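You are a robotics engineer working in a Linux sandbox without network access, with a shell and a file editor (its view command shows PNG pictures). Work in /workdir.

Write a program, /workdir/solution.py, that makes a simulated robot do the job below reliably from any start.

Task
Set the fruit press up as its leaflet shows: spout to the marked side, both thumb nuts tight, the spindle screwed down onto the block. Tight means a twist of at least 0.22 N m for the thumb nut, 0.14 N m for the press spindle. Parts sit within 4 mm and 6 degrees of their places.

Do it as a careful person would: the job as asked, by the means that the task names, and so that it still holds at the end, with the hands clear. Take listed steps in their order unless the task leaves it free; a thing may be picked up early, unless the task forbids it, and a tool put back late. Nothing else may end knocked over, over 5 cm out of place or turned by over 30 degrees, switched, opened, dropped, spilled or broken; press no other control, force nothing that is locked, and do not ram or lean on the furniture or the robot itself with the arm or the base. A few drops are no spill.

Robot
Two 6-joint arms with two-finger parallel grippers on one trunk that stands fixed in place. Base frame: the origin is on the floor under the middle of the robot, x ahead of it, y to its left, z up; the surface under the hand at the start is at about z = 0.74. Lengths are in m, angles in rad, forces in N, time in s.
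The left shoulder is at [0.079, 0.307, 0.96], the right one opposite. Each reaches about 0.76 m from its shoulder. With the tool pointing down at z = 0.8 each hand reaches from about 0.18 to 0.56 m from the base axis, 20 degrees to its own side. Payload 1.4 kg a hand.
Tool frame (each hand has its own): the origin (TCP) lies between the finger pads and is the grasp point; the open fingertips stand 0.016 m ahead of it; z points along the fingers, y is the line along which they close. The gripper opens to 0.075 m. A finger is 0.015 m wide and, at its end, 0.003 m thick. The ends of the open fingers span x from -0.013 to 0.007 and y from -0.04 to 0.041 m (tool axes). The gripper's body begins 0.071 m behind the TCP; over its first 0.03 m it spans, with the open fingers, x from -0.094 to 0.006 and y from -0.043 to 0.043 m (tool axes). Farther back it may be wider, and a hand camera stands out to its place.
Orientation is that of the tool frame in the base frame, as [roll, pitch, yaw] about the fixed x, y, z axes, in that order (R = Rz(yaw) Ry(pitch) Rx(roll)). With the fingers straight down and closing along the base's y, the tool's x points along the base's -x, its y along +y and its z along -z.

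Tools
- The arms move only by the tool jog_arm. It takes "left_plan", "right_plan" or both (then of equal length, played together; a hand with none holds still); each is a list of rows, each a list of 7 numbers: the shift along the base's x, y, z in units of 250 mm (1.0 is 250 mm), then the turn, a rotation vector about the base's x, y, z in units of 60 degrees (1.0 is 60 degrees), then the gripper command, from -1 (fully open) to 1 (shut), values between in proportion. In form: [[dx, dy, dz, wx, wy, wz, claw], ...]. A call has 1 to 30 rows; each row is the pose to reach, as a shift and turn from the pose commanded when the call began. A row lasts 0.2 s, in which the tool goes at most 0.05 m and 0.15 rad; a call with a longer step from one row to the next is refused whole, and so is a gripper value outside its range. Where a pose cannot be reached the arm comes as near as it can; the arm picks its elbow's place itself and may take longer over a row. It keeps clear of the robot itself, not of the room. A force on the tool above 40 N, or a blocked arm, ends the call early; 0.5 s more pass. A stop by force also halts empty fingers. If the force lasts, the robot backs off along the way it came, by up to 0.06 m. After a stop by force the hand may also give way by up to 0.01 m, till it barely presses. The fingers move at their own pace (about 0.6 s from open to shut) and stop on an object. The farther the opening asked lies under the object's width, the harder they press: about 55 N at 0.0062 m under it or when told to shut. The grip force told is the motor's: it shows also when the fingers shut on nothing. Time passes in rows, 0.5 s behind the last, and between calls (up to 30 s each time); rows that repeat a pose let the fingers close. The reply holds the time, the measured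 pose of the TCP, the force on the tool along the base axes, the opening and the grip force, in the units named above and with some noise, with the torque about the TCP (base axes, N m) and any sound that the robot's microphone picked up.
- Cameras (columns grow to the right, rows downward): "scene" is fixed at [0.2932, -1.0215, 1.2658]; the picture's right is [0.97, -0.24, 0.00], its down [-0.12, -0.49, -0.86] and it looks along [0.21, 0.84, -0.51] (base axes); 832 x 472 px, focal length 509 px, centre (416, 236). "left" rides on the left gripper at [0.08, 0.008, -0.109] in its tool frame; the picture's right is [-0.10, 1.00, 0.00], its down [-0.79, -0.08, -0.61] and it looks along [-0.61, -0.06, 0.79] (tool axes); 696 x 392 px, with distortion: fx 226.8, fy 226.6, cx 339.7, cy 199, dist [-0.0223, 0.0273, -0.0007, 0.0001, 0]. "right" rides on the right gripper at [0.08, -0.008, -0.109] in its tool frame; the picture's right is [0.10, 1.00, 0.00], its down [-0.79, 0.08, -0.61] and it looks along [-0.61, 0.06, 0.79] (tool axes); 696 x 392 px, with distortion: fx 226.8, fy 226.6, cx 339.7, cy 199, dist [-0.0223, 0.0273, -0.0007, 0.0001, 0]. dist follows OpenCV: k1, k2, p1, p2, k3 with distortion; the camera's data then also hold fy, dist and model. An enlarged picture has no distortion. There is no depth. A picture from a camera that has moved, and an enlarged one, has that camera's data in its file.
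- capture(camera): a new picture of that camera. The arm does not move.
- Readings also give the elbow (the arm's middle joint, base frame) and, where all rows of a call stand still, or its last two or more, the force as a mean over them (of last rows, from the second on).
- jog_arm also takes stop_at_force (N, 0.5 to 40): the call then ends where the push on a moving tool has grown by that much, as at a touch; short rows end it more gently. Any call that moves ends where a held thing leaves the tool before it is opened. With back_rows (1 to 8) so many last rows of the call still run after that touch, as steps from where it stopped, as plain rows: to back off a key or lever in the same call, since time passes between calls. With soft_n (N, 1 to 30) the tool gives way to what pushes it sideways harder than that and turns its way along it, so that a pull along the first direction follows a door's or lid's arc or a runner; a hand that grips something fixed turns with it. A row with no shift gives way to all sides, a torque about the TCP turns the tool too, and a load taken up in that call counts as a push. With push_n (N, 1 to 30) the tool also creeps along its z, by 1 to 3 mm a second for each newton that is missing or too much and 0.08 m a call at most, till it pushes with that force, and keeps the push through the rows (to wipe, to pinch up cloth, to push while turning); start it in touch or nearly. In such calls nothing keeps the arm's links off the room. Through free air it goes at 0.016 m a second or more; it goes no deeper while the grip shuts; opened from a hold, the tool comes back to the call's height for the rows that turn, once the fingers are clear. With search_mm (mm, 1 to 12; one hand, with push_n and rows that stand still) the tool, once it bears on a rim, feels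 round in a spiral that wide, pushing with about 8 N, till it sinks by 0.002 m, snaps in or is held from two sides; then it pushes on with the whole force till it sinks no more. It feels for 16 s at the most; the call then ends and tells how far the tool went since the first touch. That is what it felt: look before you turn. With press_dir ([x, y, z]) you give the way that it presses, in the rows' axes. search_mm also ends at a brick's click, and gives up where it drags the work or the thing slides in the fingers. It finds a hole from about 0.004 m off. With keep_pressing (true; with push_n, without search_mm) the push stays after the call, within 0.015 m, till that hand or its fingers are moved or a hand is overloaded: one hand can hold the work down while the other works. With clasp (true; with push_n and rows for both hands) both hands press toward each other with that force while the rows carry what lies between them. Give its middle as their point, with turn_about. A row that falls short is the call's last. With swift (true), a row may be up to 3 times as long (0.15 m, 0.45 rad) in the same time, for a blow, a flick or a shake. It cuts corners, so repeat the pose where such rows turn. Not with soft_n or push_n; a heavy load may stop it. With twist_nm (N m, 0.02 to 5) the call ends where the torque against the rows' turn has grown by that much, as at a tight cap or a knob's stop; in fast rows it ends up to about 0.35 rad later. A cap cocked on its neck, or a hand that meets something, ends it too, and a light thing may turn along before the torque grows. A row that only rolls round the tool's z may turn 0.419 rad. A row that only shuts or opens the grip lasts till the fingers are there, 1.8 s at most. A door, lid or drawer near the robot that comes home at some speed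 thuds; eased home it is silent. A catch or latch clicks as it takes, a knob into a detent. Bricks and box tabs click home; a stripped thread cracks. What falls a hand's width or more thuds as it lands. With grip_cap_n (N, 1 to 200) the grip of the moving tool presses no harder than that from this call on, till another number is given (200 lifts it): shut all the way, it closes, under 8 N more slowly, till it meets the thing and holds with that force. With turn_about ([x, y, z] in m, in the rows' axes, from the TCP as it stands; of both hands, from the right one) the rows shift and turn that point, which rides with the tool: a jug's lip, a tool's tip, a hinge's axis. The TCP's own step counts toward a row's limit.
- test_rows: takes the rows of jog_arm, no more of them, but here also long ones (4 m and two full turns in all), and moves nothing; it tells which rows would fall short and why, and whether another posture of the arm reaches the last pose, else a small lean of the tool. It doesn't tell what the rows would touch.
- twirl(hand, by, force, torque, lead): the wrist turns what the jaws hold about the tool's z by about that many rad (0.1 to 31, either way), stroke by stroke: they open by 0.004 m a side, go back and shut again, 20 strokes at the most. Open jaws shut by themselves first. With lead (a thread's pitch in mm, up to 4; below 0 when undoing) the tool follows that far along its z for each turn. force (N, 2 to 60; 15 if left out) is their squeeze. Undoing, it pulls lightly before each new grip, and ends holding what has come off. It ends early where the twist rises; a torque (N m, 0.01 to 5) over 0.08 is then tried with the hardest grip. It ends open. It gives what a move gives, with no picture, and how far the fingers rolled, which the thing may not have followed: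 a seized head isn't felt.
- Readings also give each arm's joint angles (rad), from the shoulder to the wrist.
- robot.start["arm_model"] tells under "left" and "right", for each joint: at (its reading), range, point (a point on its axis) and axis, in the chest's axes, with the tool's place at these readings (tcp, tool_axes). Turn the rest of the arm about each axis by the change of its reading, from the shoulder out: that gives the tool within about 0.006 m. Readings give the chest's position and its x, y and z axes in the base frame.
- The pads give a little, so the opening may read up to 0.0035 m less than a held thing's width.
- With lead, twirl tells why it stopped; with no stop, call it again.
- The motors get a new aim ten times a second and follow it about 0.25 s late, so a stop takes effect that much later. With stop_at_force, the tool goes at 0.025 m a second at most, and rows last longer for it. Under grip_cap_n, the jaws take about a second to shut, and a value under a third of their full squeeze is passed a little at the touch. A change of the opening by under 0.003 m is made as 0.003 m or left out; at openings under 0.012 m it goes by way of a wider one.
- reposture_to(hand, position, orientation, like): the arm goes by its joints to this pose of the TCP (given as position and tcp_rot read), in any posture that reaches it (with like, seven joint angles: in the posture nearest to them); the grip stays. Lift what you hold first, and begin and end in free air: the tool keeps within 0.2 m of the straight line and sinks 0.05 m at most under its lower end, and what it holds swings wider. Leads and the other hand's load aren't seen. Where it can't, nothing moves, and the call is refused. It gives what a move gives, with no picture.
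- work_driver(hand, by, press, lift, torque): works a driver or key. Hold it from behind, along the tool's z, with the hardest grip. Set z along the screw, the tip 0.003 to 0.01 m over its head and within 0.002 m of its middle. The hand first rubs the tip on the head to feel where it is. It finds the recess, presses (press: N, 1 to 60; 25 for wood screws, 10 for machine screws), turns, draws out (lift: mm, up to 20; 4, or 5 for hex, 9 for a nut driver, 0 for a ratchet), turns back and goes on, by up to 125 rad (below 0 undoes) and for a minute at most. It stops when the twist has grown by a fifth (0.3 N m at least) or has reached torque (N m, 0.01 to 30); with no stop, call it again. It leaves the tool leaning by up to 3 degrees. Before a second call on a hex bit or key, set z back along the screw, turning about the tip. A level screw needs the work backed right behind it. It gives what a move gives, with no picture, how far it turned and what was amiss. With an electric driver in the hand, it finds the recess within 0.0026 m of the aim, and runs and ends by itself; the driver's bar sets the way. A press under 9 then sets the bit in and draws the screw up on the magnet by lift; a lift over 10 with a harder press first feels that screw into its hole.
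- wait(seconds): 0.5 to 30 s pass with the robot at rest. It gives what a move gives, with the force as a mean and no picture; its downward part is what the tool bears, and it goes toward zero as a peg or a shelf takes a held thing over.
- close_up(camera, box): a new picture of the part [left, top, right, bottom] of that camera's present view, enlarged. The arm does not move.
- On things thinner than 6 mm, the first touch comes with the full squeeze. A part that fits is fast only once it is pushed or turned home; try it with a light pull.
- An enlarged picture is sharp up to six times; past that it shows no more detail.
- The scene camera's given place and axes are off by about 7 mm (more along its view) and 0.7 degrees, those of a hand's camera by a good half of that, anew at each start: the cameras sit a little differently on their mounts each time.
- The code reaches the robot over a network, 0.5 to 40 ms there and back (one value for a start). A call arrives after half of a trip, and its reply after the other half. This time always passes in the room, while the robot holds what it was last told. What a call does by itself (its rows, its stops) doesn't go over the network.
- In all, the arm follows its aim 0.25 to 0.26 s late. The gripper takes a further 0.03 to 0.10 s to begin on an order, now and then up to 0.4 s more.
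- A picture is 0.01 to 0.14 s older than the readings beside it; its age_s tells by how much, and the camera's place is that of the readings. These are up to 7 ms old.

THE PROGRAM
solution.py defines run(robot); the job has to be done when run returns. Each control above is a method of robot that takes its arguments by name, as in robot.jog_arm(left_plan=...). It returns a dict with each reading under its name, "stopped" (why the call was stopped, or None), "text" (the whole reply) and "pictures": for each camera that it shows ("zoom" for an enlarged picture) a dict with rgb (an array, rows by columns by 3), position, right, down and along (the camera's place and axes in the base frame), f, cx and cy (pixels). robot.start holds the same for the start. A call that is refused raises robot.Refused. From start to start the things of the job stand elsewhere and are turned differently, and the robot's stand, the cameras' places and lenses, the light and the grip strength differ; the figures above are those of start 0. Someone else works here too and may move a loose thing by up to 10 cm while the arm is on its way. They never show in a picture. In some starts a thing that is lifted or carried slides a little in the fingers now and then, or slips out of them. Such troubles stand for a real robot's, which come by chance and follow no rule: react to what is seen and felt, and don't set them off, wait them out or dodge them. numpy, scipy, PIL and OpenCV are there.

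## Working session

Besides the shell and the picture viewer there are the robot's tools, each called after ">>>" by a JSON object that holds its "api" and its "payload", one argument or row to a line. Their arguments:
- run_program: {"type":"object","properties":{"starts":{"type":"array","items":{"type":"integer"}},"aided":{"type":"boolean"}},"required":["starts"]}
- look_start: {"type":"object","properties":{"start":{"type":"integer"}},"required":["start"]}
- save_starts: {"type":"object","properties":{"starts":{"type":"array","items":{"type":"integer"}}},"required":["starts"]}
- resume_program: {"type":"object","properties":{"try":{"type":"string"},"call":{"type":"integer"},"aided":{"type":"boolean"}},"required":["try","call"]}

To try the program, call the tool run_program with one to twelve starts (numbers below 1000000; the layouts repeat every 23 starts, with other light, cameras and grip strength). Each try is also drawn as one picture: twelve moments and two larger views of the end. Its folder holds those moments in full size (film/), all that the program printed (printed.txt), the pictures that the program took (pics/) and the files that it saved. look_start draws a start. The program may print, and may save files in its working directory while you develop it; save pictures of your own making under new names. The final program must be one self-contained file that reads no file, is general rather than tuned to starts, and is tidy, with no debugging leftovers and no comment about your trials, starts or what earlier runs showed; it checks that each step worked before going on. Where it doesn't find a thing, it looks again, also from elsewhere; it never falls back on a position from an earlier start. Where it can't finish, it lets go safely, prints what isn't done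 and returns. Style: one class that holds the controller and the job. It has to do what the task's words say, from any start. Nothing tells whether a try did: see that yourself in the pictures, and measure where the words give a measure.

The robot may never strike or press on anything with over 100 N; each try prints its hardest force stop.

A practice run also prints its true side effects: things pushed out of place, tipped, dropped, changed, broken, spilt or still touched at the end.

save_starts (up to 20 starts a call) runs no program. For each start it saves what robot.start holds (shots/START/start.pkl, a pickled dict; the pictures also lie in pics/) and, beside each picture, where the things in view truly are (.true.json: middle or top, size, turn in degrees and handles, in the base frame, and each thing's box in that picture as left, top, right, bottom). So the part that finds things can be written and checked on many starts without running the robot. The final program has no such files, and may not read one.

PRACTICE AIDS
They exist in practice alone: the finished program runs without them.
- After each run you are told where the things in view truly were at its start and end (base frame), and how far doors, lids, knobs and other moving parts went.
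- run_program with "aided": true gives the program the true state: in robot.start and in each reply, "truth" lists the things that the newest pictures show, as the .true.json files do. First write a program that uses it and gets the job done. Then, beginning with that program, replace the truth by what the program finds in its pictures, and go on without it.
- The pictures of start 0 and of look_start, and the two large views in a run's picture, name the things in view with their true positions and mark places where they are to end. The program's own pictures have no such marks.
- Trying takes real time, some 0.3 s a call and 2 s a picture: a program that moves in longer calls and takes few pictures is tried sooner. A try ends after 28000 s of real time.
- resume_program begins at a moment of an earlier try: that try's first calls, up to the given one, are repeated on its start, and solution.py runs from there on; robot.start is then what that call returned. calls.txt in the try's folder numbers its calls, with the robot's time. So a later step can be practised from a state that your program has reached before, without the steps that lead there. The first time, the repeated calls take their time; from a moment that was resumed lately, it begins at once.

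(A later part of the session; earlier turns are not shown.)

```bash
cd /workdir; cat src/f_hands.py src/e_grips.py
```

```text
MARGIN = 0.02
ROW_UNITS = np.repeat([0.25, PI / 3], 3)
EFFORT = np.array([0.5, 0.4, 0.35, 0.25, 0.2, 0.25])


class Press:
    """The controller of both arms and the job of setting the press up."""

    def __init__(self, robot):
        self.robot, self.reading = robot, robot.start
        self.random = np.random.default_rng(0)
        self.places, self.lost = {}, {}  # where things are, and where missing ones were last
        self.scores, self.sights, self.letterings = {}, [], []
        self.bench = shift(0.5, 0, TABLE_Z) @ turn("z", -PI / 2)  # the middle of the work area: ahead, then the frame
        self.fence = (0.25, STUD_TOP)  # how far back and how low an arm may go where things aren't known yet
        self.held, self.worker = dict.fromkeys(SIDE), None  # each hand's part with its pose in the tool's axes
        self.pickup = None  # the poses of the tool and of the part when that was taken
        self.gape = dict.fromkeys(SIDE, FULL_GAPE)
        self.errors = dict.fromkeys(SIDE, USUAL_ERRORS)
        self.lenses = {hand: robot.start["pictures"][hand] for hand in SIDE}
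        self.mounts = {hand: camera_mount(hand) for hand in SIDE}
        self.first_joints = {hand: self.joints(hand) for hand in SIDE}
        self.aims = {hand: self.read_pose(hand) for hand in SIDE}

    # Where the arms are.

    def read_pose(self, hand):
        spin = Rotation.from_euler("xyz", self.reading[hand + "_tcp_rot"])
        return rigid(spin.as_matrix(), self.reading[hand + "_position"])

    def joints(self, hand):
        return solve(hand, self.read_pose(hand))

    def tool(self, hand, joints=None):
        return true_links(hand, self.joints(hand) if joints is None else joints, self.errors[hand])[-1]

    def joints_for(self, hand, tools):
        """The joint readings at which the tool truly stands at these poses."""
        errors = self.errors[hand]
        joints = solve(hand, inv(stand(hand, errors)) @ tools)
        return joints - sagged(hand, joints - sagged(hand, joints, errors), errors)

    def mount(self, hand):
        return nudge(EYE, np.r_[0, 0, 0, self.errors[hand][18:]]) @ self.mounts[hand]

    def camera(self, hand):
        return self.tool(hand) @ self.mount(hand)

    def arm(self, hand, joints=None, gape=None, load=None):
        """The shapes and poses of upper arm, forearm, wrist, hand, both fingers, camera and what is held."""
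        frames = true_links(hand, self.joints(hand) if joints is None else joints, self.errors[hand])
        gape = self.reading[hand + "_grip_width"] if gape is None else gape
        load = load or self.held[hand]
        bodies = [(form, frames[index]) for index, form in ARM_SHAPES.items()]
        bodies += jaw_bodies(frames[-1], gape) + [(CAMERA_SHAPE, frames[-1] @ self.mounts[hand])]
        return bodies + ([(SHAPES[load[0]], frames[-1] @ load[1])] if load else [])

    def things(self, *without):
        bodies = [(SHAPES[name], pose) for name, pose in self.places.items() if name not in without]
        return bodies + [(TRUNK, EYE)]

    def obstacles(self, hand, *without):
        """What a moving arm keeps clear of: things, the other arm, and the fence around and over the bench."""
        back, top = self.fence
        walls = [shift(y=back), *turn("z", np.array([-PI, PI]) / 2) @ shift(y=0.75), shift(z=top) @ turn("x", -PI / 2)]
        return self.things(*without) + self.arm(OTHER[hand]) + [(WALL, self.bench @ wall) for wall in walls]

    # Moving.

    def lose(self, hand):
        if self.held[hand]:
            name, pose = self.held[hand]
            self.lost[name], self.held[hand] = self.tool(hand) @ pose, None

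    def play(self, hand, path, gapes=None, **options):
        """Sends an arm through joint angles, one row each. Tells whether a rising twist ended the move."""
        poses = links(hand, path)[-1]
        gapes = np.broadcast_to(self.gape[hand] if gapes is None else gapes, len(poses))
        for first in range(0, len(poses), 29):
            part = slice(first, first + 29)
            before = self.read_pose(hand)
            rows = np.c_[gap(before, poses[part]) / ROW_UNITS, 1 - 2 * gapes[part] / FULL_GAPE]
            if norm(rows[0, :3]) > 0.19 or norm(rows[0, 3:6]) > 0.135:
                rows = np.vstack([np.r_[rows[0, :6] / 2, rows[0, 6]], rows])
            self.gape[hand] = gapes[part][-1]
            try:
                self.reading = self.robot.jog_arm(**{hand + "_plan": rows.tolist()}, **options)
            except self.robot.Refused as refusal:
                raise InterruptedError(str(refusal)) from refusal
            reached = self.read_pose(hand) if "out of reach" in self.reading["text"] else poses[part][-1]
            self.aims[hand] = nudge(self.aims[hand], gap(before, reached))
            if self.reading["stopped"]:
                self.aims[hand] = self.read_pose(hand)
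                if "torque grew" in self.reading["stopped"]:
                    return True
                if "left the tool" in self.reading["stopped"]:
                    self.lose(hand)
                raise InterruptedError(self.reading["stopped"])
            for side, load in self.held.items():
                if load and self.reading[side + "_grip_width"] < PARTS[load[0]]["widths"].min() / 4:
                    self.lose(side)
                    raise InterruptedError(f"the {load[0]} is not in the fingers")
            if hand == self.worker and "the other arm" in self.reading["text"]:
                self.park(OTHER[hand])
        return False

    def paced(self, hand, corners, pace, obstacles=None):
        """Rows along a path of joint angles, easing in and out, and slower where obstacles are near."""
        fine = np.vstack([np.linspace(a, b, 30) for a, b in zip(corners, corners[1:])])
        tools = links(hand, fine)[-1]
        steps = gap(tools[:-1], tools[1:])
        rows = np.max([norm(steps[:, :3], axis=1) / 0.04, norm(steps[:, 3:], axis=1) / 0.125,
                       abs(np.diff(fine, axis=0)).max(1) / 0.2], 0)
        if obstacles:
            rows /= np.clip(clearance(self.arm(hand, fine[1:]), obstacles) / 0.04, 0.3, 1)
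        rows = np.r_[0, np.cumsum(rows + 1e-9)] / pace
        count = np.arange(1, int(rows[-1]) + 4)
        marks = np.cumsum(np.minimum(np.minimum(count, count[::-1]), 2.5))
        return np.stack([np.interp(marks / marks[-1] * rows[-1], rows, column) for column in fine.T], -1)

    def glide(self, hand, goal, pace=0.4, **options):
        """Moves the tool in a straight line."""
        corners = self.joints_for(hand, blend(self.tool(hand), goal, 8))
        return self.play(hand, self.paced(hand, corners, pace), **options)

    def settle(self, hand, goal, tolerance=0.0006):
        """Takes up what friction has left between the tool and its goal, asking for less as the tries go on."""
        lead = np.zeros(3)
        for limit in np.maximum(tolerance, [0, 0, 0, 0.0008, 0.0011, 0.0014, 0.0018, 0.0022]):
            miss = gap(self.tool(hand), goal)
            if norm(miss[:3]) < limit and norm(miss[3:]) < 15 * limit:
                return
            lead += miss[:3]
            self.note("lead", hand, bool(self.held[hand]), norm(lead))
            if norm(lead) > (0.08 if self.held[hand] else 0.03):
                raise InterruptedError(f"something holds the {hand} hand up")
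            if norm(miss[:3]) > 0.004 or norm(miss[3:]) > 0.04:
                self.glide(hand, goal, 0.2)
            else:
                self.play(hand, self.joints_for(hand, goal)[None])

    def relax(self, hand):
        """Takes back the lead that the command has gained on the tool, under a load or against a stop."""
        now = self.read_pose(hand)
        lead = gap(self.aims[hand], now)
        size = max(norm(lead[:3]) / 0.02, norm(lead[3:]) / 0.1)
        if size > 0.15:
            self.play(hand, solve(hand, nudge(now, np.linspace(0.25, 1, 4)[:, None] * lead / max(size, 1))))

    def jaws(self, hand, gape, **options):
        self.play(hand, np.tile(self.joints(hand), (2, 1)), gape, **options)
        return self.reading[hand + "_grip_width"]

    def waypoints(self, hand, ends):
        """Poses to pass through on a way: above and short of its ends, and scattered about."""
        axis = shift(*shoulder(hand)[:2, 3])
        tools = []
        for end in inv(axis) @ self.tool(hand, ends):
            tools.append(rigid(np.eye(3), EXITS[:, 1:].reshape(-1, 3) @ self.bench[:3, :3].T) @ end)
            bearing, out = np.arctan2(end[1, 3], end[0, 3]), np.hypot(end[0, 3], end[1, 3])
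            level = turn("z", -bearing) @ end
            back, up = (grid.ravel() for grid in np.meshgrid([0, 0.04, 0.09, 0.15], [0.02, 0.05, 0.09, 0.14, 0.2]))
            tools.append(turn("z", bearing) @ shift(x=-back, z=up) @ level)
            swing, reach, height, twist = self.random.uniform((-1, 0.2, 0.82, -1.4), (1, 0.55, 1.08, 1.4), (200, 4)).T
            twisted = rigid((turn("z", twist) @ level)[:, :3, :3], np.tile(level[:3, 3], (200, 1)))
            tools.append(turn("z", bearing + swing) @ shift(x=reach - out, z=height - end[2, 3]) @ twisted)
        joints = self.joints_for(hand, axis @ np.vstack(tools))
        return joints[slack(joints) > 0.08]

    def route(self, hand, goal, margin, widening):
        """Joint angles to pass through to a goal, or None. The room kept widens from that at its ends to the margin."""
        obstacles = self.obstacles(hand)
        gape = max(self.gape[hand], self.reading[hand + "_grip_width"])
        ends = np.array([self.joints(hand), goal])
        rooms = clearance(self.arm(hand, ends, gape), obstacles)
        tips = self.tool(hand, ends)[:, :3, 3]

        def fits(joints):
            bodies = self.arm(hand, joints, gape)
            away = norm(bodies[GRIPPER][0][1][:, None, :3, 3] - tips, axis=2)
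            need = np.minimum(np.minimum(0.8 * rooms, rooms) - 0.002 + widening * away, margin).min(1)
            upright = not self.held[hand] or self.held[hand][0] == "spindle" or bodies[-1][1][:, 2, 2] > upright_limit
            return (clearance(bodies, obstacles) >= need) & upright

        def passable(a, b):
            return fits(np.linspace(a, b, int(norm((b - a) * EFFORT) / 0.011) + 3)).all()

        upright_limit = self.arm(hand, ends)[-1][1][:, 2, 2].min() - 0.07
        if passable(*ends):
            return ends
        nodes = self.waypoints(hand, ends)
        nodes = np.vstack([ends, nodes[fits(nodes)]])
        lengths = norm((nodes[:, None] - nodes) * EFFORT, axis=2) + 0.002
        near = lengths <= np.sort(lengths, axis=1)[:, [min(14, len(nodes) - 1)]]
        path = lazy_path(lengths * (near | near.T), lambda a, b: passable(nodes[a], nodes[b]))
        if path is None:
            return None
        corners = [0]
        while corners[-1] != 1:
            later = path[path.index(corners[-1]) + 1:]
            corners.append(next((b for b in later[:0:-1] if passable(nodes[corners[-1]], nodes[b])), later[0]))
        return nodes[corners]

    def travel(self, hand, goal, margin=MARGIN):
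        """Takes an arm to joint angles. Tells whether it got there."""
        routes = (self.route(hand, goal, margin, widening) for widening in (0.15, 0.05, 0.02, 0.005))
        corners = next((route for route in routes if route is not None), None)
        if corners is None:
            return False
        legs = zip(corners, corners[1:]) if self.held[hand] else [corners]
        for leg in legs:
            rows = self.paced(hand, leg, 0.75 if self.held[hand] else 1.0, self.things())
            self.play(hand, np.vstack([rows, leg[-1]]))
            if self.held[hand]:
                self.settle(hand, self.tool(hand, leg[-1]), 0.003)
        return True

    def park(self, hand):
        goal = np.array([0.15 * SIDE[hand], -0.55, 2.05, 1.35, 0, 0])
        return abs(self.joints(hand) - goal).max() < 0.1 or self.travel(hand, goal)
# How the parts are gripped and where they go.

TILTS = np.radians([-30, -20, -10, 0, 10, 20, 30, 40, 45, 50])
ANY_WAY = turn("z", np.arange(24) * PI / 12)
FINE_WAYS = turn("z", np.arange(96) * PI / 48)
EITHER_WAY = turn("z", np.array([0, PI]))
ONE_WAY = EYE[None]
RUN_UP, LIFT, HOVER = 0.05, 0.035, 0.015
HOOK_SPOTS = (-0.085, -0.065, -0.04, 0.04, 0.065, 0.085)
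# Costs in planning: of a grip that only serves to fetch a part, and of a stop on the table for a new grip.
ROUGH, DETOUR = 1.5, 3.5
EXITS = unit(np.array([(0, 0, 1), (0, -0.6, 0.8), (0, -0.9, 0.4), (0, -1, 0)]))[:, None] * np.arange(9)[:, None] * 0.02


def grips(poses, width, penalty=0.0):
    """Tool poses in a part's axes, each with the width between the jaws and a cost."""
    return [(pose, width, penalty) for pose in poses]


def wall_grips(radius, z, bearings, width):
    return [grip for bearing in np.radians(bearings) for side in (-1, 1)
            for grip in grips(turn("z", bearing) @ pinch((radius, 0, z), side * PI / 2, TILTS[2:]), width)]


def beam_grips():
    """Level grips across the beam, and grips that lean outward to fetch it from afar."""
    level = [grip for x in (-0.06, -0.045, -0.03, -0.015, 0, 0.02, 0.04)
             for grip in grips(pinch((x, 0, 0.012), 0, TILTS), 0.036, 300 * x * x)]
    leaning = []
    for x, lean in product((-0.06, -0.03, 0, 0.03, 0.06), np.radians([-12, -7, 7, 12])):
        poses = shift(x, 0, 0.008 + 0.03 * abs(lean)) @ turn("x", lean) @ pinch((0, 0, 0), 0, TILTS[1:8:2])
        leaning += grips(poses, 0.036, ROUGH + 8 * abs(lean) + 300 * x * x)
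    return level + leaning


def towing_hooks():
    """Poses at which the shut fingers reach over the beam and down behind it, on the side of its y."""
    angles = np.radians([(skew, tilt, roll) for skew in range(-60, 61, 15)
                         for tilt, roll in ((30, 0), (40, 0), (50, 0), *product((40, 45, 50, 55), (-90, 90)))])
    poses = pinch((0, 0, 0), PI / 2 + angles[:, 0], angles[:, 1]) @ turn("z", angles[:, 2])
    poses = shift(z=0.004 - clearance(jaw_bodies(poses, 0), [], 0)) @ poses
    hooks = []
    for x in HOOK_SPOTS:
        ways = shift(x, np.arange(0.026, 0.062, 0.002))[:, None] @ poses
        bodies = jaw_bodies(ways, 0) + [(ARM_SHAPES[6], ways), (CAMERA_SHAPE, ways @ camera_mount("left"))]
        free = clearance(bodies, [(SHAPES["beam"], EYE)], -1) > 0.005
        for index in np.flatnonzero(free.any(0)):
            pose = ways[np.argmax(free[:, index]), index]
            if abs(x - 0.025 * pose[0, 2]) < 0.095:
                hooks.append((pose, 0, abs(angles[index, 2])))
    return hooks


def spindle_grips():
    """Grips on the shank, and grips on the handle to fetch it from afar."""
    tilts = np.radians([-105, -90, -75, -60, -50, -40, 60, 70, 80, 90, 100, 110, 120, 130, 140])
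    shank = shift(z=0.047) @ turn("z", np.radians([[75], [90], [105]])) @ pinch((0, 0, 0), 0, tilts)
    shank, handle = shank.reshape(-1, 4, 4), []
    for way, x, skew in product((0, PI), (-0.021, 0.021), (-0.4, 0, 0.4)):
        place = shift(z=BAR_Z) @ turn("x", -PI / 2) @ turn("z", way) @ shift(x, 0, 0.003) @ turn("z", skew)
        handle += grips(place @ pinch((0, 0, 0), 0, TILTS[4:]), 0.013, ROUGH + 4 * abs(skew))
    return grips(shank, 0.012) + grips(shank @ shift(z=-0.002), 0.012, 0.8) + handle


def block_grips():
    """Grips from above. For a tumbled block: steep ones that tip it a quarter turn, and ones on its faces."""
    steep = [(0.018, 50, ROUGH), (0.024, -40, ROUGH), (0.013, -130, 3 * DETOUR), (0.007, 140, 3 * DETOUR)]
    faces = shift(z=0.0157) @ turn("x", np.array([-PI, PI]) / 2) @ pinch((0, 0, 0), 0, 0)
    return (grips(pinch((0, 0, 0.02), 0, TILTS), 0.048) + grips(faces, 0.031, 3 * DETOUR)
            + [(pinch((0, 0, z), 0, np.radians(tilt)), 0.048, penalty) for z, tilt, penalty in steep])


def handling(name, choices, turns, on, at, depth):
    """How a part is handled: its grips, the turns that leave it alike, what it sits on, where, and how deep in."""
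    poses, widths, penalties = (np.array(column) for column in zip(*choices))
    return dict(name=name, grips=poses, widths=widths, penalties=penalties, gape=min(widths.max() + 0.02, FULL_GAPE),
                turns=turns, seatings=ANY_WAY if name == "spindle" else turns, on=on, at=at, depth=depth,
                spare=1.0, roll=0.4)


def squeezed(name, pose):
    """A part's pose in the tool's axes once the flat jaws have turned it to fit them."""
    by_handle = name == "spindle" and apply(inv(pose), PINCH)[0, 2] > 0.07
    by_faces = name == "block" and abs(pose[1, 2]) > 0.7
    for axis in (0, 2) if name == "beam" else (0,) if by_handle else (0, 1) if by_faces else (2,):
        spin = -np.arcsin(pose[1, axis]) * unit(np.cross(pose[:3, axis], (0, 1, 0)))
        pose = nudge(shift(*PINCH), np.r_[0, 0, 0, spin]) @ shift(*-PINCH) @ pose
    return pose


NUT_GRIPS = grips(pinch((0, 0, 0.0155), 0, TILTS), 0.033)
PARTS = {part["name"]: part for part in (
    handling("pan", wall_grips(0.0645, 0.0145, range(-60, 241, 15), 0.003), ONE_WAY, "frame", shift(z=0.026), 0.011),
    handling("basket", wall_grips(0.0476, 0.076, [0], 0.007), ANY_WAY, "pan", shift(z=0.03), 0.018),
    handling("plate", grips(pinch((0, 0, 0.0235), 0, TILTS), 0.025), ANY_WAY, "basket", shift(z=0.092), 0.023),
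    handling("block", block_grips(), ANY_WAY, "plate", shift(z=0.104), 0.016),
    handling("beam", beam_grips(), EITHER_WAY, "frame", shift(z=0.156), 0.034),
    handling("nut 1", NUT_GRIPS, ANY_WAY, "frame", shift(-POST_X, 0, 0.186), 0.006),
    handling("nut 2", NUT_GRIPS, ANY_WAY, "frame", shift(POST_X, 0, 0.186), 0.006),
    handling("spindle", spindle_grips(), EITHER_WAY, "beam", shift(z=0.148), 0.03),
)}
TOWING = dict(handling("beam", towing_hooks(), EITHER_WAY, "frame", EYE, 0), gape=0.0, spare=1.6, roll=1.0)

# How the threaded parts are turned: where to pinch them, how far down they run, the twist that counts as tight
# (with a margin for the joints' friction), the steps of the last turn, and the strokes' lengths in 5 degree units.
NUT_THREAD = dict(grip=0.017, deeper=0.004, ahead=0.01, travel=0.0087, pitch=0.0015, gape=0.053, twist=0.42,
                  step=0.055, steps=23, spans=(15, 18, 22, 26, 30))
SPINDLE_THREAD = dict(grip=BAR_Z, deeper=0.008, ahead=0, travel=0.012, pitch=0.003, gape=FULL_GAPE, twist=0.32,
                      step=0.028, steps=18, spans=(21,))
THREADS = {"nut 1": NUT_THREAD, "nut 2": NUT_THREAD, "spindle": SPINDLE_THREAD}


def turning_grip(name, point, heading, tilt):
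    """The tool pose for turning a part, set so that the slanted fingers reach as far past its axis as before it."""
    thread = THREADS[name]
    ahead = shift(x=thread["ahead"] * (np.asarray(tilt) - 0.5))
    return shift(*point) @ turn("z", heading) @ ahead @ pinch((0, 0, 0), 0, tilt) @ shift(z=thread["deeper"])
```

```bash
cd /workdir; cat src/k_screw.py src/m_job.py src/z_run.py; cat src/b_parts.py
```

```text
    # Screwing.

    def sweep(self, name):
        """The hand, tilt and range of headings for strokes about a part's upright axis."""
        thread, step = THREADS[name], np.radians(5)
        headings = np.arange(-36, 36) * step
        points = apply(self.seat_of(name), [(0, 0, thread["grip"]), (0, 0, thread["grip"] - thread["travel"])])
        tools = np.array([turning_grip(name, point, headings[:, None], TILTS) for point in points])
        options = []
        for hand in SIDE:
            joints = self.joints_for(hand, np.array([*tools, tools[0] @ shift(z=-0.03)]))
            free = slack(joints).min(0)
            costs = np.where(free > 0.03, 0.15 / (abs(free) + 0.05) + 0.5 * (1 - np.cos(TILTS)), np.inf)
            index = np.nonzero(np.isfinite(costs))
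            if len(index[0]):
                bodies = self.arm(hand, joints[(slice(None), *index)], thread["gape"])
                room = clearance(bodies, self.things(name)).min(0)
                costs[index] += np.where(room > 0, 0.003 / (abs(room) + 0.001), np.inf)
            for span in thread["spans"]:
                worst = np.max([np.roll(costs, -count, 0) for count in range(span + 1)], 0)
                last, tilt = np.unravel_index(np.argmin(worst), worst.shape)
                options.append((worst[last, tilt] + 25 / span, hand, TILTS[tilt], headings[last], span * step))
        if np.isinf(min(options)[0]):
            raise RuntimeError(f"no hand can turn the {name}")
        self.note("sweep", name, min(options))
        return min(options)[1:]

    def twist(self, hand, point):
        """The torque that resists a clockwise turn about the upright axis through a point."""
        lever = self.tool(hand)[:3, 3] - point
        return self.reading[hand + "_moment"][2] + np.cross(lever, self.reading[hand + "_contact_force"])[2]

    def swing(self, hand, name, point, tilt, heading, sink=0.0, **options):
        """Turns the tool about the upright axis through a point to a heading, sinking on the way."""
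        share = np.linspace(0, 1, 13)
        start = heading + wrap(heading_of(self.tool(hand)) - heading)
        arc = shift(z=-sink * share) @ turning_grip(name, point, start + share * (heading - start), tilt)
        arc = nudge(arc, (1 - share[:, None]) ** 3 * gap(arc[0], self.tool(hand)))
        return self.play(hand, self.paced(hand, self.joints_for(hand, arc), 0.85 if options else 1.0), **options)

    def grip_point(self, hand, name, wholly=False):
        """Looks at a part on its thread, and tells where on the thread's axis to pinch it."""
        found = self.look(hand, name, 0.006, wholly=wholly)
        foot = apply(self.places[name], (0, 0, 0.02))[0] - [0, 0, 0.02]
        self.places[name] = shift(*foot) @ turn("z", yaw_of(self.places[name]))
        if not (found and self.seated(name)):
            raise InterruptedError(f"the {name} is not on its thread")
        return foot + [0, 0, THREADS[name]["grip"]]

    def cinch(self, hand, point, thread, friction):
        """Turns a gripped part on in small steps. It is tight once it stands the twist or forces the jaws apart."""
        spin, narrowest = shift(*point) @ turn("z", -thread["step"]) @ shift(*-point), FULL_GAPE
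        for _ in range(thread["steps"]):
            if self.play(hand, np.tile(self.joints_for(hand, spin @ self.tool(hand)), (3, 1)), twist_nm=2):
                break
            width = self.reading[hand + "_grip_width"]
            narrowest = min(narrowest, width)
            self.note("cinch", self.twist(hand, point), heading_of(self.tool(hand)), width)
            if self.twist(hand, point) > friction + thread["twist"] or width > narrowest + 0.0012:
                return True
        return False

    def screw(self, name):
        """Turns a part down its thread, stroke by stroke, and cinches it once it resists."""
        thread = THREADS[name]
        hand, tilt, last, span = self.sweep(name)
        self.park(OTHER[hand])
        self.worker, self.gape[hand] = hand, thread["gape"]
        point = apply(self.places[name], (0, 0, thread["grip"]))[0]
        short = turning_grip(name, point, last + span / 2, tilt) @ shift(z=-0.03)
        if not self.travel(hand, self.joints_for(hand, short)):
            raise InterruptedError(f"no way to the {name}")
        self.glide(hand, turning_grip(name, self.grip_point(hand, name, True), last + span / 2, tilt), 0.3)
        point = self.grip_point(hand, name, True)
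        frictions, resists = [], False
        for _ in range(int(2 * PI * (thread["travel"] / thread["pitch"] + 2) / (span - 0.3))):
            first, end = last + span, last
            if name == "spindle":
                first, end = first - (first - yaw_of(self.places[name])) % (PI / 2), last + 0.13
            self.swing(hand, name, point, tilt, first)
            point = (point + self.grip_point(hand, name)) / 2
            if name == "spindle":
                first += wrap(yaw_of(self.places[name]) - first, PI / 2)
            self.settle(hand, turning_grip(name, point, first, tilt), 0.002)
            if self.jaws(hand, 0, grip_cap_n=200 if resists else 28) < 0.015:
                raise InterruptedError(f"the fingers missed the {name}")
            self.aims[hand] = self.read_pose(hand)
            friction = np.clip(np.median(frictions or [0.15]), 0.08, 0.3)
            tight = resists and self.cinch(hand, point, thread, friction)
            if resists:
                resists = False
            else:
                sink = thread["pitch"] * (first - end) / (2 * PI) + 0.002
                resists = self.swing(hand, name, point, tilt, end, sink, twist_nm=thread["twist"])
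                frictions += [] if resists else [self.twist(hand, point)]
            angle = wrap(first - heading_of(self.tool(hand)))
            self.note("stroke", hand, name, angle, resists, self.twist(hand, point), point[2] - thread["grip"] - TABLE_Z)
            self.jaws(hand, thread["gape"])
            sink = thread["pitch"] * angle / (2 * PI)
            point[2] -= sink
            self.places[name] = self.places[name] @ shift(z=-sink) @ turn("z", -angle)
            if tight:
                left = self.grip_point(hand, name)[2] - thread["grip"] - self.seat_of(name)[2, 3] + thread["travel"]
                self.note("tight", name, left, friction)
                self.glide(hand, self.tool(hand) @ shift(z=-RUN_UP), 0.3)
                if left > 0.004:
                    raise InterruptedError(f"the {name} binds before it is down")
                return
        raise InterruptedError(f"the {name} doesn't get tight")
    # The job.

    def insist(self, step, *arguments):
        """Runs a step, and again if something cuts it short."""
        for _ in range(3):
            try:
                return step(*arguments)
            except InterruptedError as mishap:
                print(f"Trying again: {mishap}")
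        raise RuntimeError("the arms can't move freely")

    def withdraw(self):
        """Puts down what is held, and takes both hands clear of the press."""
        for hand in SIDE:
            for step in (self.set_aside, self.let_go, self.park):
                try:
                    if self.held[hand] or step == self.park:
                        step(hand)
                except InterruptedError as mishap:
                    print(f"While withdrawing: {mishap}")

    def work(self):
        waiting = list(PARTS)
        try:
            self.insist(self.find_frame)
            self.insist(self.find, *list(LOOKS)[1:])
            self.fence = (0.5 if "leaflet" in self.places else 0.22, -1)
            for name in PARTS:
                self.insist(self.review, waiting + ["rest"])
                self.install(name)
                waiting.remove(name)
                self.worker = None
            print("The press is set up.")
        except RuntimeError as trouble:
            print(f"Giving up: {trouble}. Not done: {', '.join(waiting)}.")
        self.withdraw()
def run(robot):
    Press(robot).work()
# The parts of the press. The frame's x runs through its posts; the spout's side is -y.

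POST_X, POST_TOP, STUD_TOP, BASE_TOP = 0.088, 0.155, 0.192, 0.025
BEAM_TOP, BAR_Z = 0.021, 0.0852
PINS = turn("z", np.radians([45, 135, -70, -110])) @ shift(x=0.072)
ACROSS = turn("y", PI / 2)


def frame_shape():
    parts = box((-0.111, -0.079, 0.0044), (0.111, 0.079, 0.024), (30, 24, 0))
    for post in shift(x=np.array([-POST_X, POST_X])):
        parts += (tube(0.0082, BASE_TOP, POST_TOP, 20, post) + ring(0.0082, 0.026, 12, post)
                  + ring(0.0082, POST_TOP, 12, post) + tube(0.0046, POST_TOP, STUD_TOP - 0.001, 10, post)
                  + ring(0.004, STUD_TOP - 0.0005, 8, post))
    for pin in PINS:
        parts += tube(0.0035, BASE_TOP, BASE_TOP + 0.012, 0, pin)
    return shape(parts)


def pan_shape():
    arc = (0.22 - PI / 2, 1.5 * PI - 0.22)
    parts = (tube(0.066, 0.002, 0.0213, 4, bore=0.063) + tube(0.064, 0, 0.004) + tube(0.04, 0, 0.009)
             + ring(0.066, 0.0213, 70, arc=arc) + ring(0.063, 0.0213, 70, arc=arc) + ring(0.066, 0.0023, 50, arc=arc)
             + ring(0.0427, 0.0044, 30) + ring(0.04, 0.009, 44) + box((-0.013, -0.0974, 0.006), (0.013, -0.065, 0.008)))
    for side in (-1, 1):
        inner, outer = 0.0099 * side, 0.0131 * side
        parts += (box((min(inner, outer), -0.0974, 0.006), (max(inner, outer), -0.065, 0.0193))
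                  + line((outer, -0.0974, 0.006), (outer, -0.0974, 0.0193), 6))
        for x, z in ((inner, 0.0193), (outer, 0.0193), (outer, 0.006)):
            parts += line((x, -0.068, z), (x, -0.0964, z), 12)
    return shape(parts)


def basket_shape():
    parts = (tube(0.051, 0, 0.084, bore=0.0442) + tube(0.0442, 0, 0.062)
             + ring(0.051, 0.084, 72) + ring(0.0442, 0.084, 72))
    for low, high in ((0.0092, 0.0202), (0.0573, 0.0666)):
        parts += tube(0.0522, low, high, 4, bore=0.051) + ring(0.0522, low, 50) + ring(0.0522, high, 50)
    return shape(parts)


def plate_shape():
    return shape(tube(0.0421, 0.001, 0.0103, 3) + tube(0.0407, 0, 0.012) + ring(0.0421, 0.0103, 70)
                 + ring(0.0407, 0.012, 50) + ring(0.0416, 0.0003, 50) + tube(0.0128, 0.012, 0.0258, 6)
                 + tube(0.011, 0.012, 0.028) + ring(0.0128, 0.0126, 24) + ring(0.0128, 0.0258, 24)
                 + ring(0.011, 0.028, 24))


def spindle_shape():
    bar = shift(z=BAR_Z) @ ACROSS
    return shape(tube(0.0044, 0.001, 0.03, 12) + ring(0.0036, 0, 12) + tube(0.0059, 0.03, 0.0747, 20)
                 + ring(0.0059, 0.03, 10) + tube(0.011, 0.0747, 0.094, 8) + ring(0.011, 0.0747, 24)
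                 + ring(0.011, 0.094, 24) + tube(0.0066, -0.0281, 0.0281, 30, bar)
                 + ring(0.0066, -0.0281, 16, bar) + ring(0.0066, 0.0281, 16, bar))


def leaflet_shape():
    page = np.array([(-0.21, 0, 0), (0.21, 0, 0), (0.21, 0.13, 0.267), (-0.21, 0.13, 0.267)])
    edges = [line(page[index - 1], page[index], count)[0] for index, count in enumerate((40, 70, 40, 30))]
    return shape(hull([*page, (-0.21, 0.25, 0), (0.21, 0.25, 0)]) + edges)


SHAPES = {
    "frame": frame_shape(),
    "pan": pan_shape(),
    "basket": basket_shape(),
    "plate": plate_shape(),
    "block": shape(tube(0.0238, 0, 0.0307, 12) + ring(0.024, 0.0307, 50) + ring(0.0237, 0, 50)
                   + ring(0.0238, 0.0158, 30) + ring(0.011, 0.0319, 40) + ring(0.0135, 0, 40)),
    "beam": shape(box((-0.1078, -0.0178, 0), (0.1078, 0.0178, BEAM_TOP), (36, 10, 5))
                  + ring(0.0051, BEAM_TOP, 20, shift(x=-POST_X)) + ring(0.0051, BEAM_TOP, 20, shift(x=POST_X))
                  + ring(0.0142, 0.022, 30) + ring(0.0054, 0.022, 20)),
    "nut": shape(tube(0.0171, 0.008, 0.0218, 10) + tube(0.0103, 0, 0.008, 8) + ring(0.0103, 0, 30)
                 + ring(0.0055, 0.0218, 16) + ring(0.0168, 0.0218, 56, lobes=0.00066)
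                 + ring(0.0168, 0.008, 56, lobes=0.00066)),
    "spindle": spindle_shape(),
    "rest": shape(box((-0.075, -0.025, 0), (0.075, 0.025, 0.0414), (40, 14, 12))),
    "leaflet": leaflet_shape(),
}
SPOUT = SHAPES["pan"]["points"][:, 1] < -0.067
SHAPES["spout"] = dict(SHAPES["pan"], points=SHAPES["pan"]["points"][SPOUT], tangents=SHAPES["pan"]["tangents"][SPOUT],
                       solids=[solid[:6] + (0,) if solid[0] == "tube" else solid for solid in SHAPES["pan"]["solids"]])
SHAPES["nut 1"] = SHAPES["nut 2"] = SHAPES["nut"]

# The poses in which things rest on the table around the origin. A block that fell may lie on its side or its head.
RESTING = {name: EYE[None] for name in SHAPES}
RESTING["spindle"] = shift(z=0.008) @ turn("x", np.radians([85])) @ shift(z=-0.048)
RESTING["block"] = shift(z=[0.0157, 0.0238, 0.0157]) @ turn("x", np.array([0, PI / 2, PI])) @ shift(z=-0.0157)
```

```bash
cd /workdir; grep -n -E "beam|caught|lead|Trying|Giving" runs/040_start157/dev.txt | cut -c1-150 | sed -n 1,140p | awk 'NR>25' | head -110; cat dev/t27.py; cat dev/e16.py
```

```text
137:[199 233s] lead right True 0.0309
138:[200 235s] lead right True 0.0415
141:Trying again: the basket slid toward the fingertips
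146:[218 258s] lead right False 0.0019
147:[219 259s] lead right False 0.002
148:[220 260s] lead right False 0.0033
149:[221 261s] lead right False 0.0062
150:[222 261s] lead right False 0.0068
152:[225 265s] lead right True 0.0303
153:[226 267s] lead right True 0.0341
156:[229 272s] lead right True 0.008
157:[230 273s] lead right True 0.0116
158:[232 277s] lead right True 0.0069
159:[234 281s] lead right True 0.0097
160:[235 283s] lead right True 0.0143
167:[242 287s] lead right True 0.0099
168:[243 288s] lead right True 0.0145
169:[244 289s] lead right True 0.0142
170:[245 290s] lead right True 0.0128
171:[246 291s] lead right True 0.0114
192:[267 306s] lead right True 0.0012
193:[268 307s] lead right True 0.0019
194:[269 307s] lead right True 0.0026
195:[270 308s] lead right True 0.0037
206:[287 326s] review left beam 0.8633
215:[298 338s] lead left False 0.0021
216:[299 338s] lead left False 0.0024
217:[300 339s] lead left False 0.0041
218:[301 340s] lead left False 0.0039
219:[302 341s] lead left False 0.0038
220:[303 342s] lead left False 0.0033
221:[304 342s] lead left False 0.0038
223:[307 346s] lead left True 0.007
226:[310 352s] lead left True 0.004
227:[311 353s] lead left True 0.0067
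228:[314 358s] lead left True 0.0039
235:[321 363s] lead left True 0.0127
236:[322 364s] lead left True 0.0141
237:[323 365s] lead left True 0.0137
238:[324 366s] lead left True 0.0129
239:[325 367s] lead left True 0.012
240:[326 367s] lead left True 0.0101
261:[347 383s] lead left True 0.0016
262:[348 384s] lead left True 0.0023
263:[349 385s] lead left True 0.0016
264:[350 386s] lead left True 0.0016
274:[365 405s] review left beam 0.859
283:[376 417s] lead left False 0.0034
284:[377 418s] lead left False 0.003
285:[378 419s] lead left False 0.0032
287:[381 423s] lead left True 0.0035
290:[385 430s] lead left True 0.0061
297:[392 435s] lead left True 0.015
298:[393 437s] lead left True 0.0153
299:[394 437s] lead left True 0.0124
300:[395 438s] lead left True 0.0095
301:[396 439s] lead left True 0.0085
302:[397 440s] lead left True 0.0069
314:[409 450s] caught 0.0135 0.0148
315:[410 451s] lead left True 0.0054
316:[411 452s] lead left True 0.0091
317:[412 453s] lead left True 0.0106
318:[413 454s] lead left True 0.0094
319:[414 455s] lead left True 0.0077
320:[415 456s] lead left True 0.0063
324:[419 460s] caught 0.0136 0.0151
325:[420 461s] lead left True 0.0048
326:[421 462s] lead left True 0.005
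338:[433 472s] lead left True 0.0013
339:[434 472s] lead left True 0.0022
340:[435 473s] lead left True 0.0034
341:[436 474s] lead left True 0.0045
342:[437 475s] lead left True 0.0056
351:[452 492s] review left beam 0.8561
356:INSTALL beam
357:[457 494s] plan beam right cost 6.28 final tilt 30 heading -58 at [-0.015 -0.     0.012]
358:[460 499s] look right beam 0.17 [-14.5, -6.3, 1.2, 0.0, -0.0, -1.5] vs true [28.1, 34.8, 1.1, -0.4, 0.0, 179.6]
359:Trying again: the beam is not where it was
360:[465 506s] look right beam 0.28 [-21.5, -8.1, 0.0, 0.1, -0.2, -1.3] vs true [22.1, 34.0, -0.1, -0.7, -0.2, 179.8]
361:[467 509s] look right beam 0.2 [0.5, -18.9, -0.5, 0.0, -0.0, -1.5] vs true [44.2, 23.4, -0.7, -0.4, 0.0, 179.5]
362:[470 517s] look left beam 0.18 [-25.5, -33.6, 0.7, 0.0, 0.0, -9.1] vs true [18.3, 8.4, 0.6, -0.3, -0.0, 171.9]
363:[474 525s] scan right beam 0.94 1.0 [ 0.5625 -0.3842  0.7404] vs true [0.0, 0.5, 0.4, -0.3, -0.2, 179.8]
364:[476 528s] look right beam 0.94 [-0.5, -1.7, -0.3, 0.0, -0.1, -0.3] vs true [-0.5, -1.2, 0.0, -0.5, -0.2, 179.5]
365:[476 528s] plan beam right cost 6.06 final tilt 20 heading -60 at [-0.015 -0.     0.012]
366:[478 531s] look right beam 0.87 [1.1, 2.2, 0.4, -0.1, -0.0, 0.3] vs true [0.5, 1.0, 0.4, -0.6, -0.1, 179.8]
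367:[480 533s] look right beam 0.86 [-0.6, -0.4, 0.6, -0.1, -0.0, -0.1] vs true [-0.0, 0.7, 1.0, -0.7, 0.1, 179.6]
368:[481 535s] lead right False 0.0018
369:[482 536s] lead right False 0.0029
370:[483 536s] lead right False 0.0032
371:[484 537s] lead right False 0.0035
372:[486 539s] took right beam 0.036
373:[487 540s] lead right True 0.0222
374:[489 542s] hold right beam 0.8 [-0.3, -0.8, 0.6, -1.0, 0.6, -0.4] 
375:[489 542s] plan beam right cost 6.43 stage [0.3662 0.0245] tilt 19 heading 86 at 
376:[491 574s] lead right True 0.0126
377:[493 579s] lead right True 0.0078
378:[496 582s] hold right beam 0.85 [0.1, 1.2, -0.4, -0.1, -0.4, 0.0] 
379:[502 590s] look right beam 0.85 [0.6, -0.8, 1.8, -0.0, -0.0, -0.2] vs true [2.0, -1.9, 1.8, -0.0, 0.1, 179.4]
380:[502 590s] plan beam right cost 3.94 final tilt 50 heading 85 at [-0.06   0.     0.012]
381:[504 593s] look right beam 0.81 [-0.4, -0.5, -1.4, 0.2, -0.0, -0.1] vs true [1.6, -2.4, 0.4, -0.0, -0.2, 179.4]
382:[506 595s] look right beam 0.69 [-2.4, 1.2, 0.4, 0.1, 0.0, 0.7] vs true [-0.9, -1.2, 0.8, 0.0, 0.4, -180.0]
383:[507 597s] lead right False 0.0015
384:[508 597s] lead right False 0.0018
385:[509 598s] lead right False 0.0022
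386:[511 600s] took right beam 0.0358
387:[512 602s] lead right True 0.0268
388:[513 604s] lead right True 0.0327
389:[515 605s] hold right beam 0.72 [-0.6, -0.3, -1.6, -0.2, 0.6, 0.2] 
390:[515 605s] plan beam right cost 1.77 final tilt 50 heading 89 at 
391:[516 608s] lead right True 0.0072
from lib import *
import re
# largest lead gained while lowering, per part
res={}
for f in sorted(glob.glob('../runs/03[789]_start*/dev.txt')+glob.glob('../runs/04*_start*/dev.txt')):
    run=f.split('/')[2]; txt=open(f).read().split('\n'); L={l['n']:l for l in load(run)}
    seq=[]
    for line in txt+['']:
        m=re.match(r'\[(\d+) .*\] miss (\w+)(?: \d)? \[(.*?)\]',line)
        if m and L[int(m[1])]['name']=='jog_arm' and (not seq or int(m[1])==seq[-1][0]+1): seq.append((int(m[1]),m[2],-float(m[3].split(',')[2])))
        else:
            if len(seq)>2:
                lead=0; out=[]
                for n,nm,hh in seq:
                    l=L[n]; h='left' if 'left_plan' in l['args'] else 'right'; prev=[L[k] for k in range(n-1,n-30,-1) if L[k]['name']=='jog_arm'][0]
                    lead+=(l['r'][h+'_position'][2]-prev['r'][h+'_position'][2])*1000-l['args'][h+'_plan'][-1][2]*250
                    if hh>4: out.append(lead)
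                if out: res.setdefault(nm,[]).append((round(max(out)),run[4:]))
            seq=[]
for k,v in res.items(): v.sort(); print(k,len(v),np.percentile([x[0] for x in v],[50,75,90]),v[-7:])
def run(robot):
    p=Dev(robot); note=p.note
    def n2(w,*a):
        note(w,*a)
        if w in('towing','towed'): print('TRUE',[(t['centre'],t['yaw'],t['tilt']) for t in p.spy.truth if t['name']=='cross beam'])
    p.note=n2
    try:
        p.install('beam'); print('DONE')
    except Exception: print(traceback.format_exc())
    finally:
        for l in _out:
            if any(k in l for k in('TRUE','tow','plan','Trying','text','stopped','Trace','DONE','took','seated')): _print(l[:200] if l[:5]!='Trace' else l[-400:])
        p.withdraw(); p.done(1)
```

```bash
cd /workdir; sed -n 391,480p runs/040_start157/dev.txt | cut -c1-150 | grep -v " lead "; cat dev/devp.py | head -80; cat dev/hook.py | head -70
```

```text
[519 612s] hold right beam 0.73 [0.0, 0.0, -0.2, -0.1, -0.4, 0.0] 
[520 612s] bearing right frame 0.62 [3.6, -1.2, 0.6, -0.0, -0.0, -0.1] 
[521 612s] gauge right beam 0.67 [1.6, 0.5, -0.5, 0.0, 0.3, 0.5] vs true [4.0, -1.0, 0.5, 0.4, -0.5, -178.6]
[523 615s] bearing left frame 0.69 [0.1, -0.3, -0.8, 0.2, -0.1, -0.0] 
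[524 615s] gauge left beam 0.67 [0.1, 0.5, 1.1, 0.3, -1.3, -0.3] vs true [2.4, -1.0, 2.1, 2.8, -0.2, -179.4]
[524 615s] miss beam [-4.5, 0.8, -11.3, 0.1, 1.2, -0.1] F [-5.2, -1.9, -6.2] vs true [4.5, -1.8, 1.3, 1.8, -0.2, -178.9]
[531 622s] bearing right frame 0.7 [2.9, -2.1, 1.4, -0.1, 0.1, -0.1] 
[532 622s] gauge right beam 0.65 [1.0, 1.3, -1.5, -0.2, 0.6, -0.1] vs true [5.3, -0.0, -0.4, -0.9, -0.3, -179.0]
[533 622s] bearing left frame 0.72 [0.3, -0.5, -0.2, 0.1, -0.1, 0.0] 
[534 622s] gauge left beam 0.72 [-1.6, 0.5, -0.5, 0.1, 0.1, -0.9] vs true [2.7, -0.9, 0.6, -0.1, 0.2, -179.8]
[536 626s] bearing left frame 0.7 [0.7, 0.9, -0.7, 0.1, 0.0, -0.0] 
[537 626s] gauge left beam 0.8 [-4.0, 1.3, -1.6, -0.4, 0.4, -0.6] vs true [0.3, -0.1, -0.5, -0.5, -0.6, -179.5]
[537 626s] miss beam [1.2, 0.4, 0.1, -0.1, -0.4, -0.4] F [0.9, 0.0, -3.1] vs true [2.8, -1.4, -0.1, -0.6, 0.2, -178.6]
[541 630s] miss beam [0.9, 1.3, -31.8, 0.4, -0.6, 0.1] F [1.7, 0.3, -3.4] vs true [2.2, -1.3, 0.8, -1.0, -0.7, -179.1]
[542 631s] miss beam [-0.1, 0.1, -31.4, 0.2, -0.0, 0.2] F [3.1, 2.2, -3.2] vs true [1.1, -0.1, 0.4, -0.1, -0.3, -179.2]
[543 632s] miss beam [-0.9, 0.2, -30.9, 0.0, 0.6, -0.0] F [4.3, 1.9, -1.7] vs true [1.9, -0.2, 0.9, 1.0, -0.0, -179.0]
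[544 633s] miss beam [-1.2, 0.1, -30.5, -0.2, 1.0, -0.1] F [3.1, 0.9, -1.8] vs true [2.2, -1.1, -0.5, 1.6, 0.4, -178.9]
[545 635s] miss beam [-0.7, -1.5, -25.6, -1.5, 1.2, -0.4] F [1.3, -1.0, -2.5] vs true [0.7, 0.5, -0.4, 1.9, 2.3, -178.6]
[545 635s] caught 0.0256 0.0161
[555 647s] miss beam [1.2, 0.8, -29.8, -0.6, 0.0, -0.0] F [3.1, 1.9, -2.0] vs true [1.8, -0.8, 3.8, 0.1, 1.0, -179.0]
[555 647s] caught 0.0298 0.0133
[565 659s] miss beam [-2.0, 0.2, -28.9, 0.0, -0.3, 0.2] F [5.1, 0.9, -2.1] vs true [3.0, -1.2, 5.9, -0.4, -0.1, -179.2]
[566 660s] miss beam [-1.1, 0.1, -28.5, -0.0, -0.1, -0.1] F [-5.2, -0.9, -5.9] vs true [2.1, -1.1, 5.5, -0.2, 0.1, -178.9]
[567 661s] miss beam [-1.6, 0.1, -28.5, -0.1, -0.0, -0.1] F [0.4, 0.1, -1.8] vs true [2.6, -1.1, 5.5, -0.1, 0.2, -178.9]
[568 663s] miss beam [-1.8, -1.1, -13.5, -0.7, -0.1, -0.3] F [7.1, 1.1, -0.4] vs true [1.8, 0.1, 5.5, -0.1, 1.2, -178.7]
[569 664s] miss beam [-1.3, -1.4, -12.8, -0.7, 0.0, -0.3] F [-1.1, -1.3, -3.5] vs true [1.3, 0.4, 4.8, 0.0, 1.2, -178.7]
[570 665s] miss beam [-0.9, -1.6, -11.7, -0.9, 0.4, -0.4] F [-7.2, -3.7, -3.6] vs true [0.9, 0.6, 4.7, 0.6, 1.4, -178.6]
[570 665s] caught 0.0117 0.0138
[580 674s] miss beam [-0.3, -1.4, -13.6, 0.0, 0.8, -0.0] F [9.1, 0.7, -1.3] vs true [0.3, 1.4, 4.6, 1.3, -0.0, -179.0]
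[581 675s] miss beam [0.2, -1.1, -12.8, -0.1, 1.0, 0.0] F [-2.3, -1.7, -6.4] vs true [-0.2, 1.1, 3.8, 1.5, 0.2, -179.0]
[581 675s] caught 0.0128 0.0209
[591 684s] miss beam [-1.5, 2.4, -13.9, 0.2, 0.3, -0.0] F [2.7, 3.1, -5.6] vs true [2.5, -2.4, 4.9, 0.5, -0.3, -180.0]
[592 686s] miss beam [-1.6, 2.6, -13.2, 0.1, 0.4, -0.0] F [0.9, 1.8, -4.4] vs true [2.6, -2.6, 4.2, 0.6, -0.1, -180.0]
[593 687s] miss beam [-2.0, 2.3, -12.0, -0.9, 0.4, 0.3] F [8.3, 3.1, -0.9] vs true [2.1, -2.3, 5.0, 0.6, 1.4, -179.3]
[593 687s] caught 0.012 0.0198
[601 695s] miss beam [-1.4, -1.3, -12.2, 0.4, 0.4, 0.1] F [-3.5, -1.5, -2.5] vs true [1.4, 0.3, 4.2, 0.6, -0.6, -179.1]
[602 696s] miss beam [-1.2, -1.6, -11.8, -0.1, -0.1, 0.1] F [6.2, 0.4, -0.5] vs true [1.2, 0.6, 4.8, -0.1, 0.2, -179.1]
[603 697s] miss beam [-1.2, -1.6, -10.2, -0.6, -0.3, 0.0] F [4.5, -0.8, 1.2] vs true [1.2, 0.6, 4.2, -0.4, 0.9, -179.0]
[603 697s] caught 0.0102 0.019
class Dev(Press):
    def __init__(s,robot):
        s.spy=Spy(robot); d=pickle.loads(SNAP) if SNAP else {}
        if d: s.spy.start={**d.get("reading",{}),**robot.start}; s.spy.start['pictures']=d['lenses']; s.spy.n=d.pop('n')
        Press.__init__(s,s.spy); s.t0=time.time(); s.__dict__.update(d)
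        s.spy.extra=lambda: dict(places=dict(s.places),errors=dict(s.errors),mounts=dict(s.mounts),reading={k:v for k,v in s.reading.items() if k not in('pictures','text','arm_model')},held=dict(s.held))
    def true(s,name,near):
        c=[truepose(t) for t in s.spy.truth if NAMES.get(t['name'])==name.split()[0]]
        return min(c,key=lambda P:norm(P[:3,3]-near[:3,3])) if c else None
    def vs(s,name,pose):
        T=s.true(name,pose); F=s.true('frame',EYE)
        if F is not None: s.F=F
        if T is None or not hasattr(s,'F'): return ''
        return 'vs true '+str(mm(gap(T,s.F@inv(s.places['frame'])@pose)))
    def note(s,what,*a):
        head=f'[{s.spy.n} {s.spy.t:.0f}s] {what}'
        if what in('look','bearing','gauge','hold'):
            h,n,g,p,sc=a; s.spy.log[-1].update(tag=what,fit=(n,g,p,sc)); print(head,h,n,round(sc,2),mm(gap(g,p)),s.vs(n,p) if what in('gauge','look') else '')
        elif what=='scan':
            h,n,pt,p,sc,sh=a; s.spy.log[-1].update(tag=what,fit=(n,p,p,sc)); print(head,h,n,round(sc,2),round(sh,2),p[:3,3],s.vs(n,p) if 'frame' in s.places and sc>.5 else '')
        elif what=='plan':
            n,b=a; T=b[2]; print(head,n,b[1],'cost',round(b[0],2),'final' if b[4] else f'stage {b[3][:2,3]}','tilt',round(np.degrees(np.arccos(np.clip(-T[2,2],-1,1)))),'heading',round(np.degrees(np.arctan2(T[1,1],T[0,1]))-90),'at',apply(inv(s.places[n])@T,PINCH)[0] if n in s.places else '')
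        elif what=='miss': h=[h for h in SIDE if s.held[h]][0]; print(head,a[0],mm(a[1]),'F',s.reading[h+'_contact_force'],s.vs(a[0],s.tool(h)@s.held[h][1]))
        elif what=='seated': print(head,a[0],None if a[1] is None else (mm(gap(a[2],a[1])),s.vs(a[0],a[1]),'z',round(float(a[1][2,3]-.74),4)))
        else: print(head,*[round(float(x),4) if isinstance(x,float) else x for x in a])
    def seeded(s):
        s.places=true_places(s.spy.truth); F=s.F=s.places['frame']
        for y in np.arange(.21,.4,.01):
            Lf=F@shift(.05,y,0)
            if clearance([(SHAPES[n],p) for n,p in s.places.items()],[(SHAPES['leaflet'],Lf)],0)>.015: break
        s.places['leaflet']=Lf
        for h in SIDE:
            s.travel(h,np.array([0,-.5,1.7,1.5,0,0])); print('fingers',s.find_fingers(h)); s.park(h)
        for h in SIDE: s.learn_arm(h)
        print('frame',mm(gap(F,s.places['frame']))); D=s.places['frame']@inv(F)
        s.places={k:v if k=='frame' else D@v for k,v in s.places.items()}
    KEEP=('places','sights','held','gape','errors','mounts','first_joints','aims','F','random')
    def snap(s,label=''):
        d={k:getattr(s,k) for k in s.KEEP if hasattr(s,k)}; d['lenses']={h:{k:(v if k!='rgb' else np.zeros(v.shape[:2]+(0,))) for k,v in p.items()} for h,p in s.lenses.items()}
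        d['n']=s.spy.n; pickle.dump(d,open(f'snap{s.spy.n}.pkl','wb')); print('SNAP',s.spy.n,label); flush()
    def done(s,tail=0):
        print('real',round(time.time()-s.t0),'sim',s.spy.t,'calls',s.spy.n,'in calls',round(sum(l['real'] for l in s.spy.log))); s.spy.save(); flush(tail)


import pickle, time, traceback
np.set_printoptions(precision=4, suppress=True, linewidth=200)
NAMES={'slatted press basket':'basket','juice pan':'pan','pressing plate':'plate','packing block':'block','cross beam':'beam','thumb nut':'nut','spindle rest':'rest','press spindle':'spindle','press frame':'frame'}
def truepose(t):
    c=np.array(t['centre'],float); Y=turn('z',np.radians(t['yaw']))
    if t['name']=='press spindle': return shift(*c)@Y@turn('x',np.radians(t['tilt']))@shift(z=-.048)
    c[2]-=t['size'][2]/2
    if t['tilt']==0: c[2]=t['foot_top_z'][0]
    return shift(*c)@Y@shift(y=.016*(t['name']=='juice pan'))
class Spy:
    def __init__(s,robot):
        s.robot=robot; s.start=robot.start; s.Refused=robot.Refused; s.log=[]; s.tag=None; s.truth=robot.start.get('truth',[]); s.n=0; s.extra=None; s.t=0
    def __getattr__(s,name):
        def f(**k):
            t=time.time(); r=getattr(s.robot,name)(**k); s.n+=1
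            e={a:b for a,b in r.items() if a!='pictures'}; e['pictures']={c:{a:b for a,b in p.items() if a!='rgb'} for c,p in r.get('pictures',{}).items()}
            s.log.append(dict(n=s.n,name=name,tag=s.tag,args=k,r=e,real=time.time()-t,extra=s.extra() if s.extra and name=='close_up' else None))
            if r.get('truth'): s.truth=r['truth']
            if 'time_s' in r: s.t=r['time_s']
            if r.get('stopped'): print(f'  [{s.n}] stopped:',r['stopped'])
            for line in r.get('text','').split('\n'):
                if name not in('close_up','capture') and not line.startswith(('left_','right_','time_s','chest','truth','left joints','right joints','stops so far','stopped in')) and line.strip(): print(f'  [{s.n}] text:',line[:300])
            return r
        return f
    def save(s): pickle.dump(s.log,open('log.pkl','wb'))
def true_places(truth):
    out={}; k=0
    for t in truth:
        n=NAMES.get(t['name'])
        if n=='nut': k+=1; n=f'nut {k}'
        if n: out[n]=truepose(t)
    return out
def mm(g): return np.round(np.r_[g[:3]*1000,np.degrees(g[3:])],1).tolist()
_print=print; _out=[]
def print(*a,**k):
    _out.append(' '.join(str(x) for x in a))
def flush(tail=0):
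    open('dev.txt','w').write('\n'.join(_out)+'\n')
    for l in (_out[-tail:] if tail else []): _print(l[:200])
```

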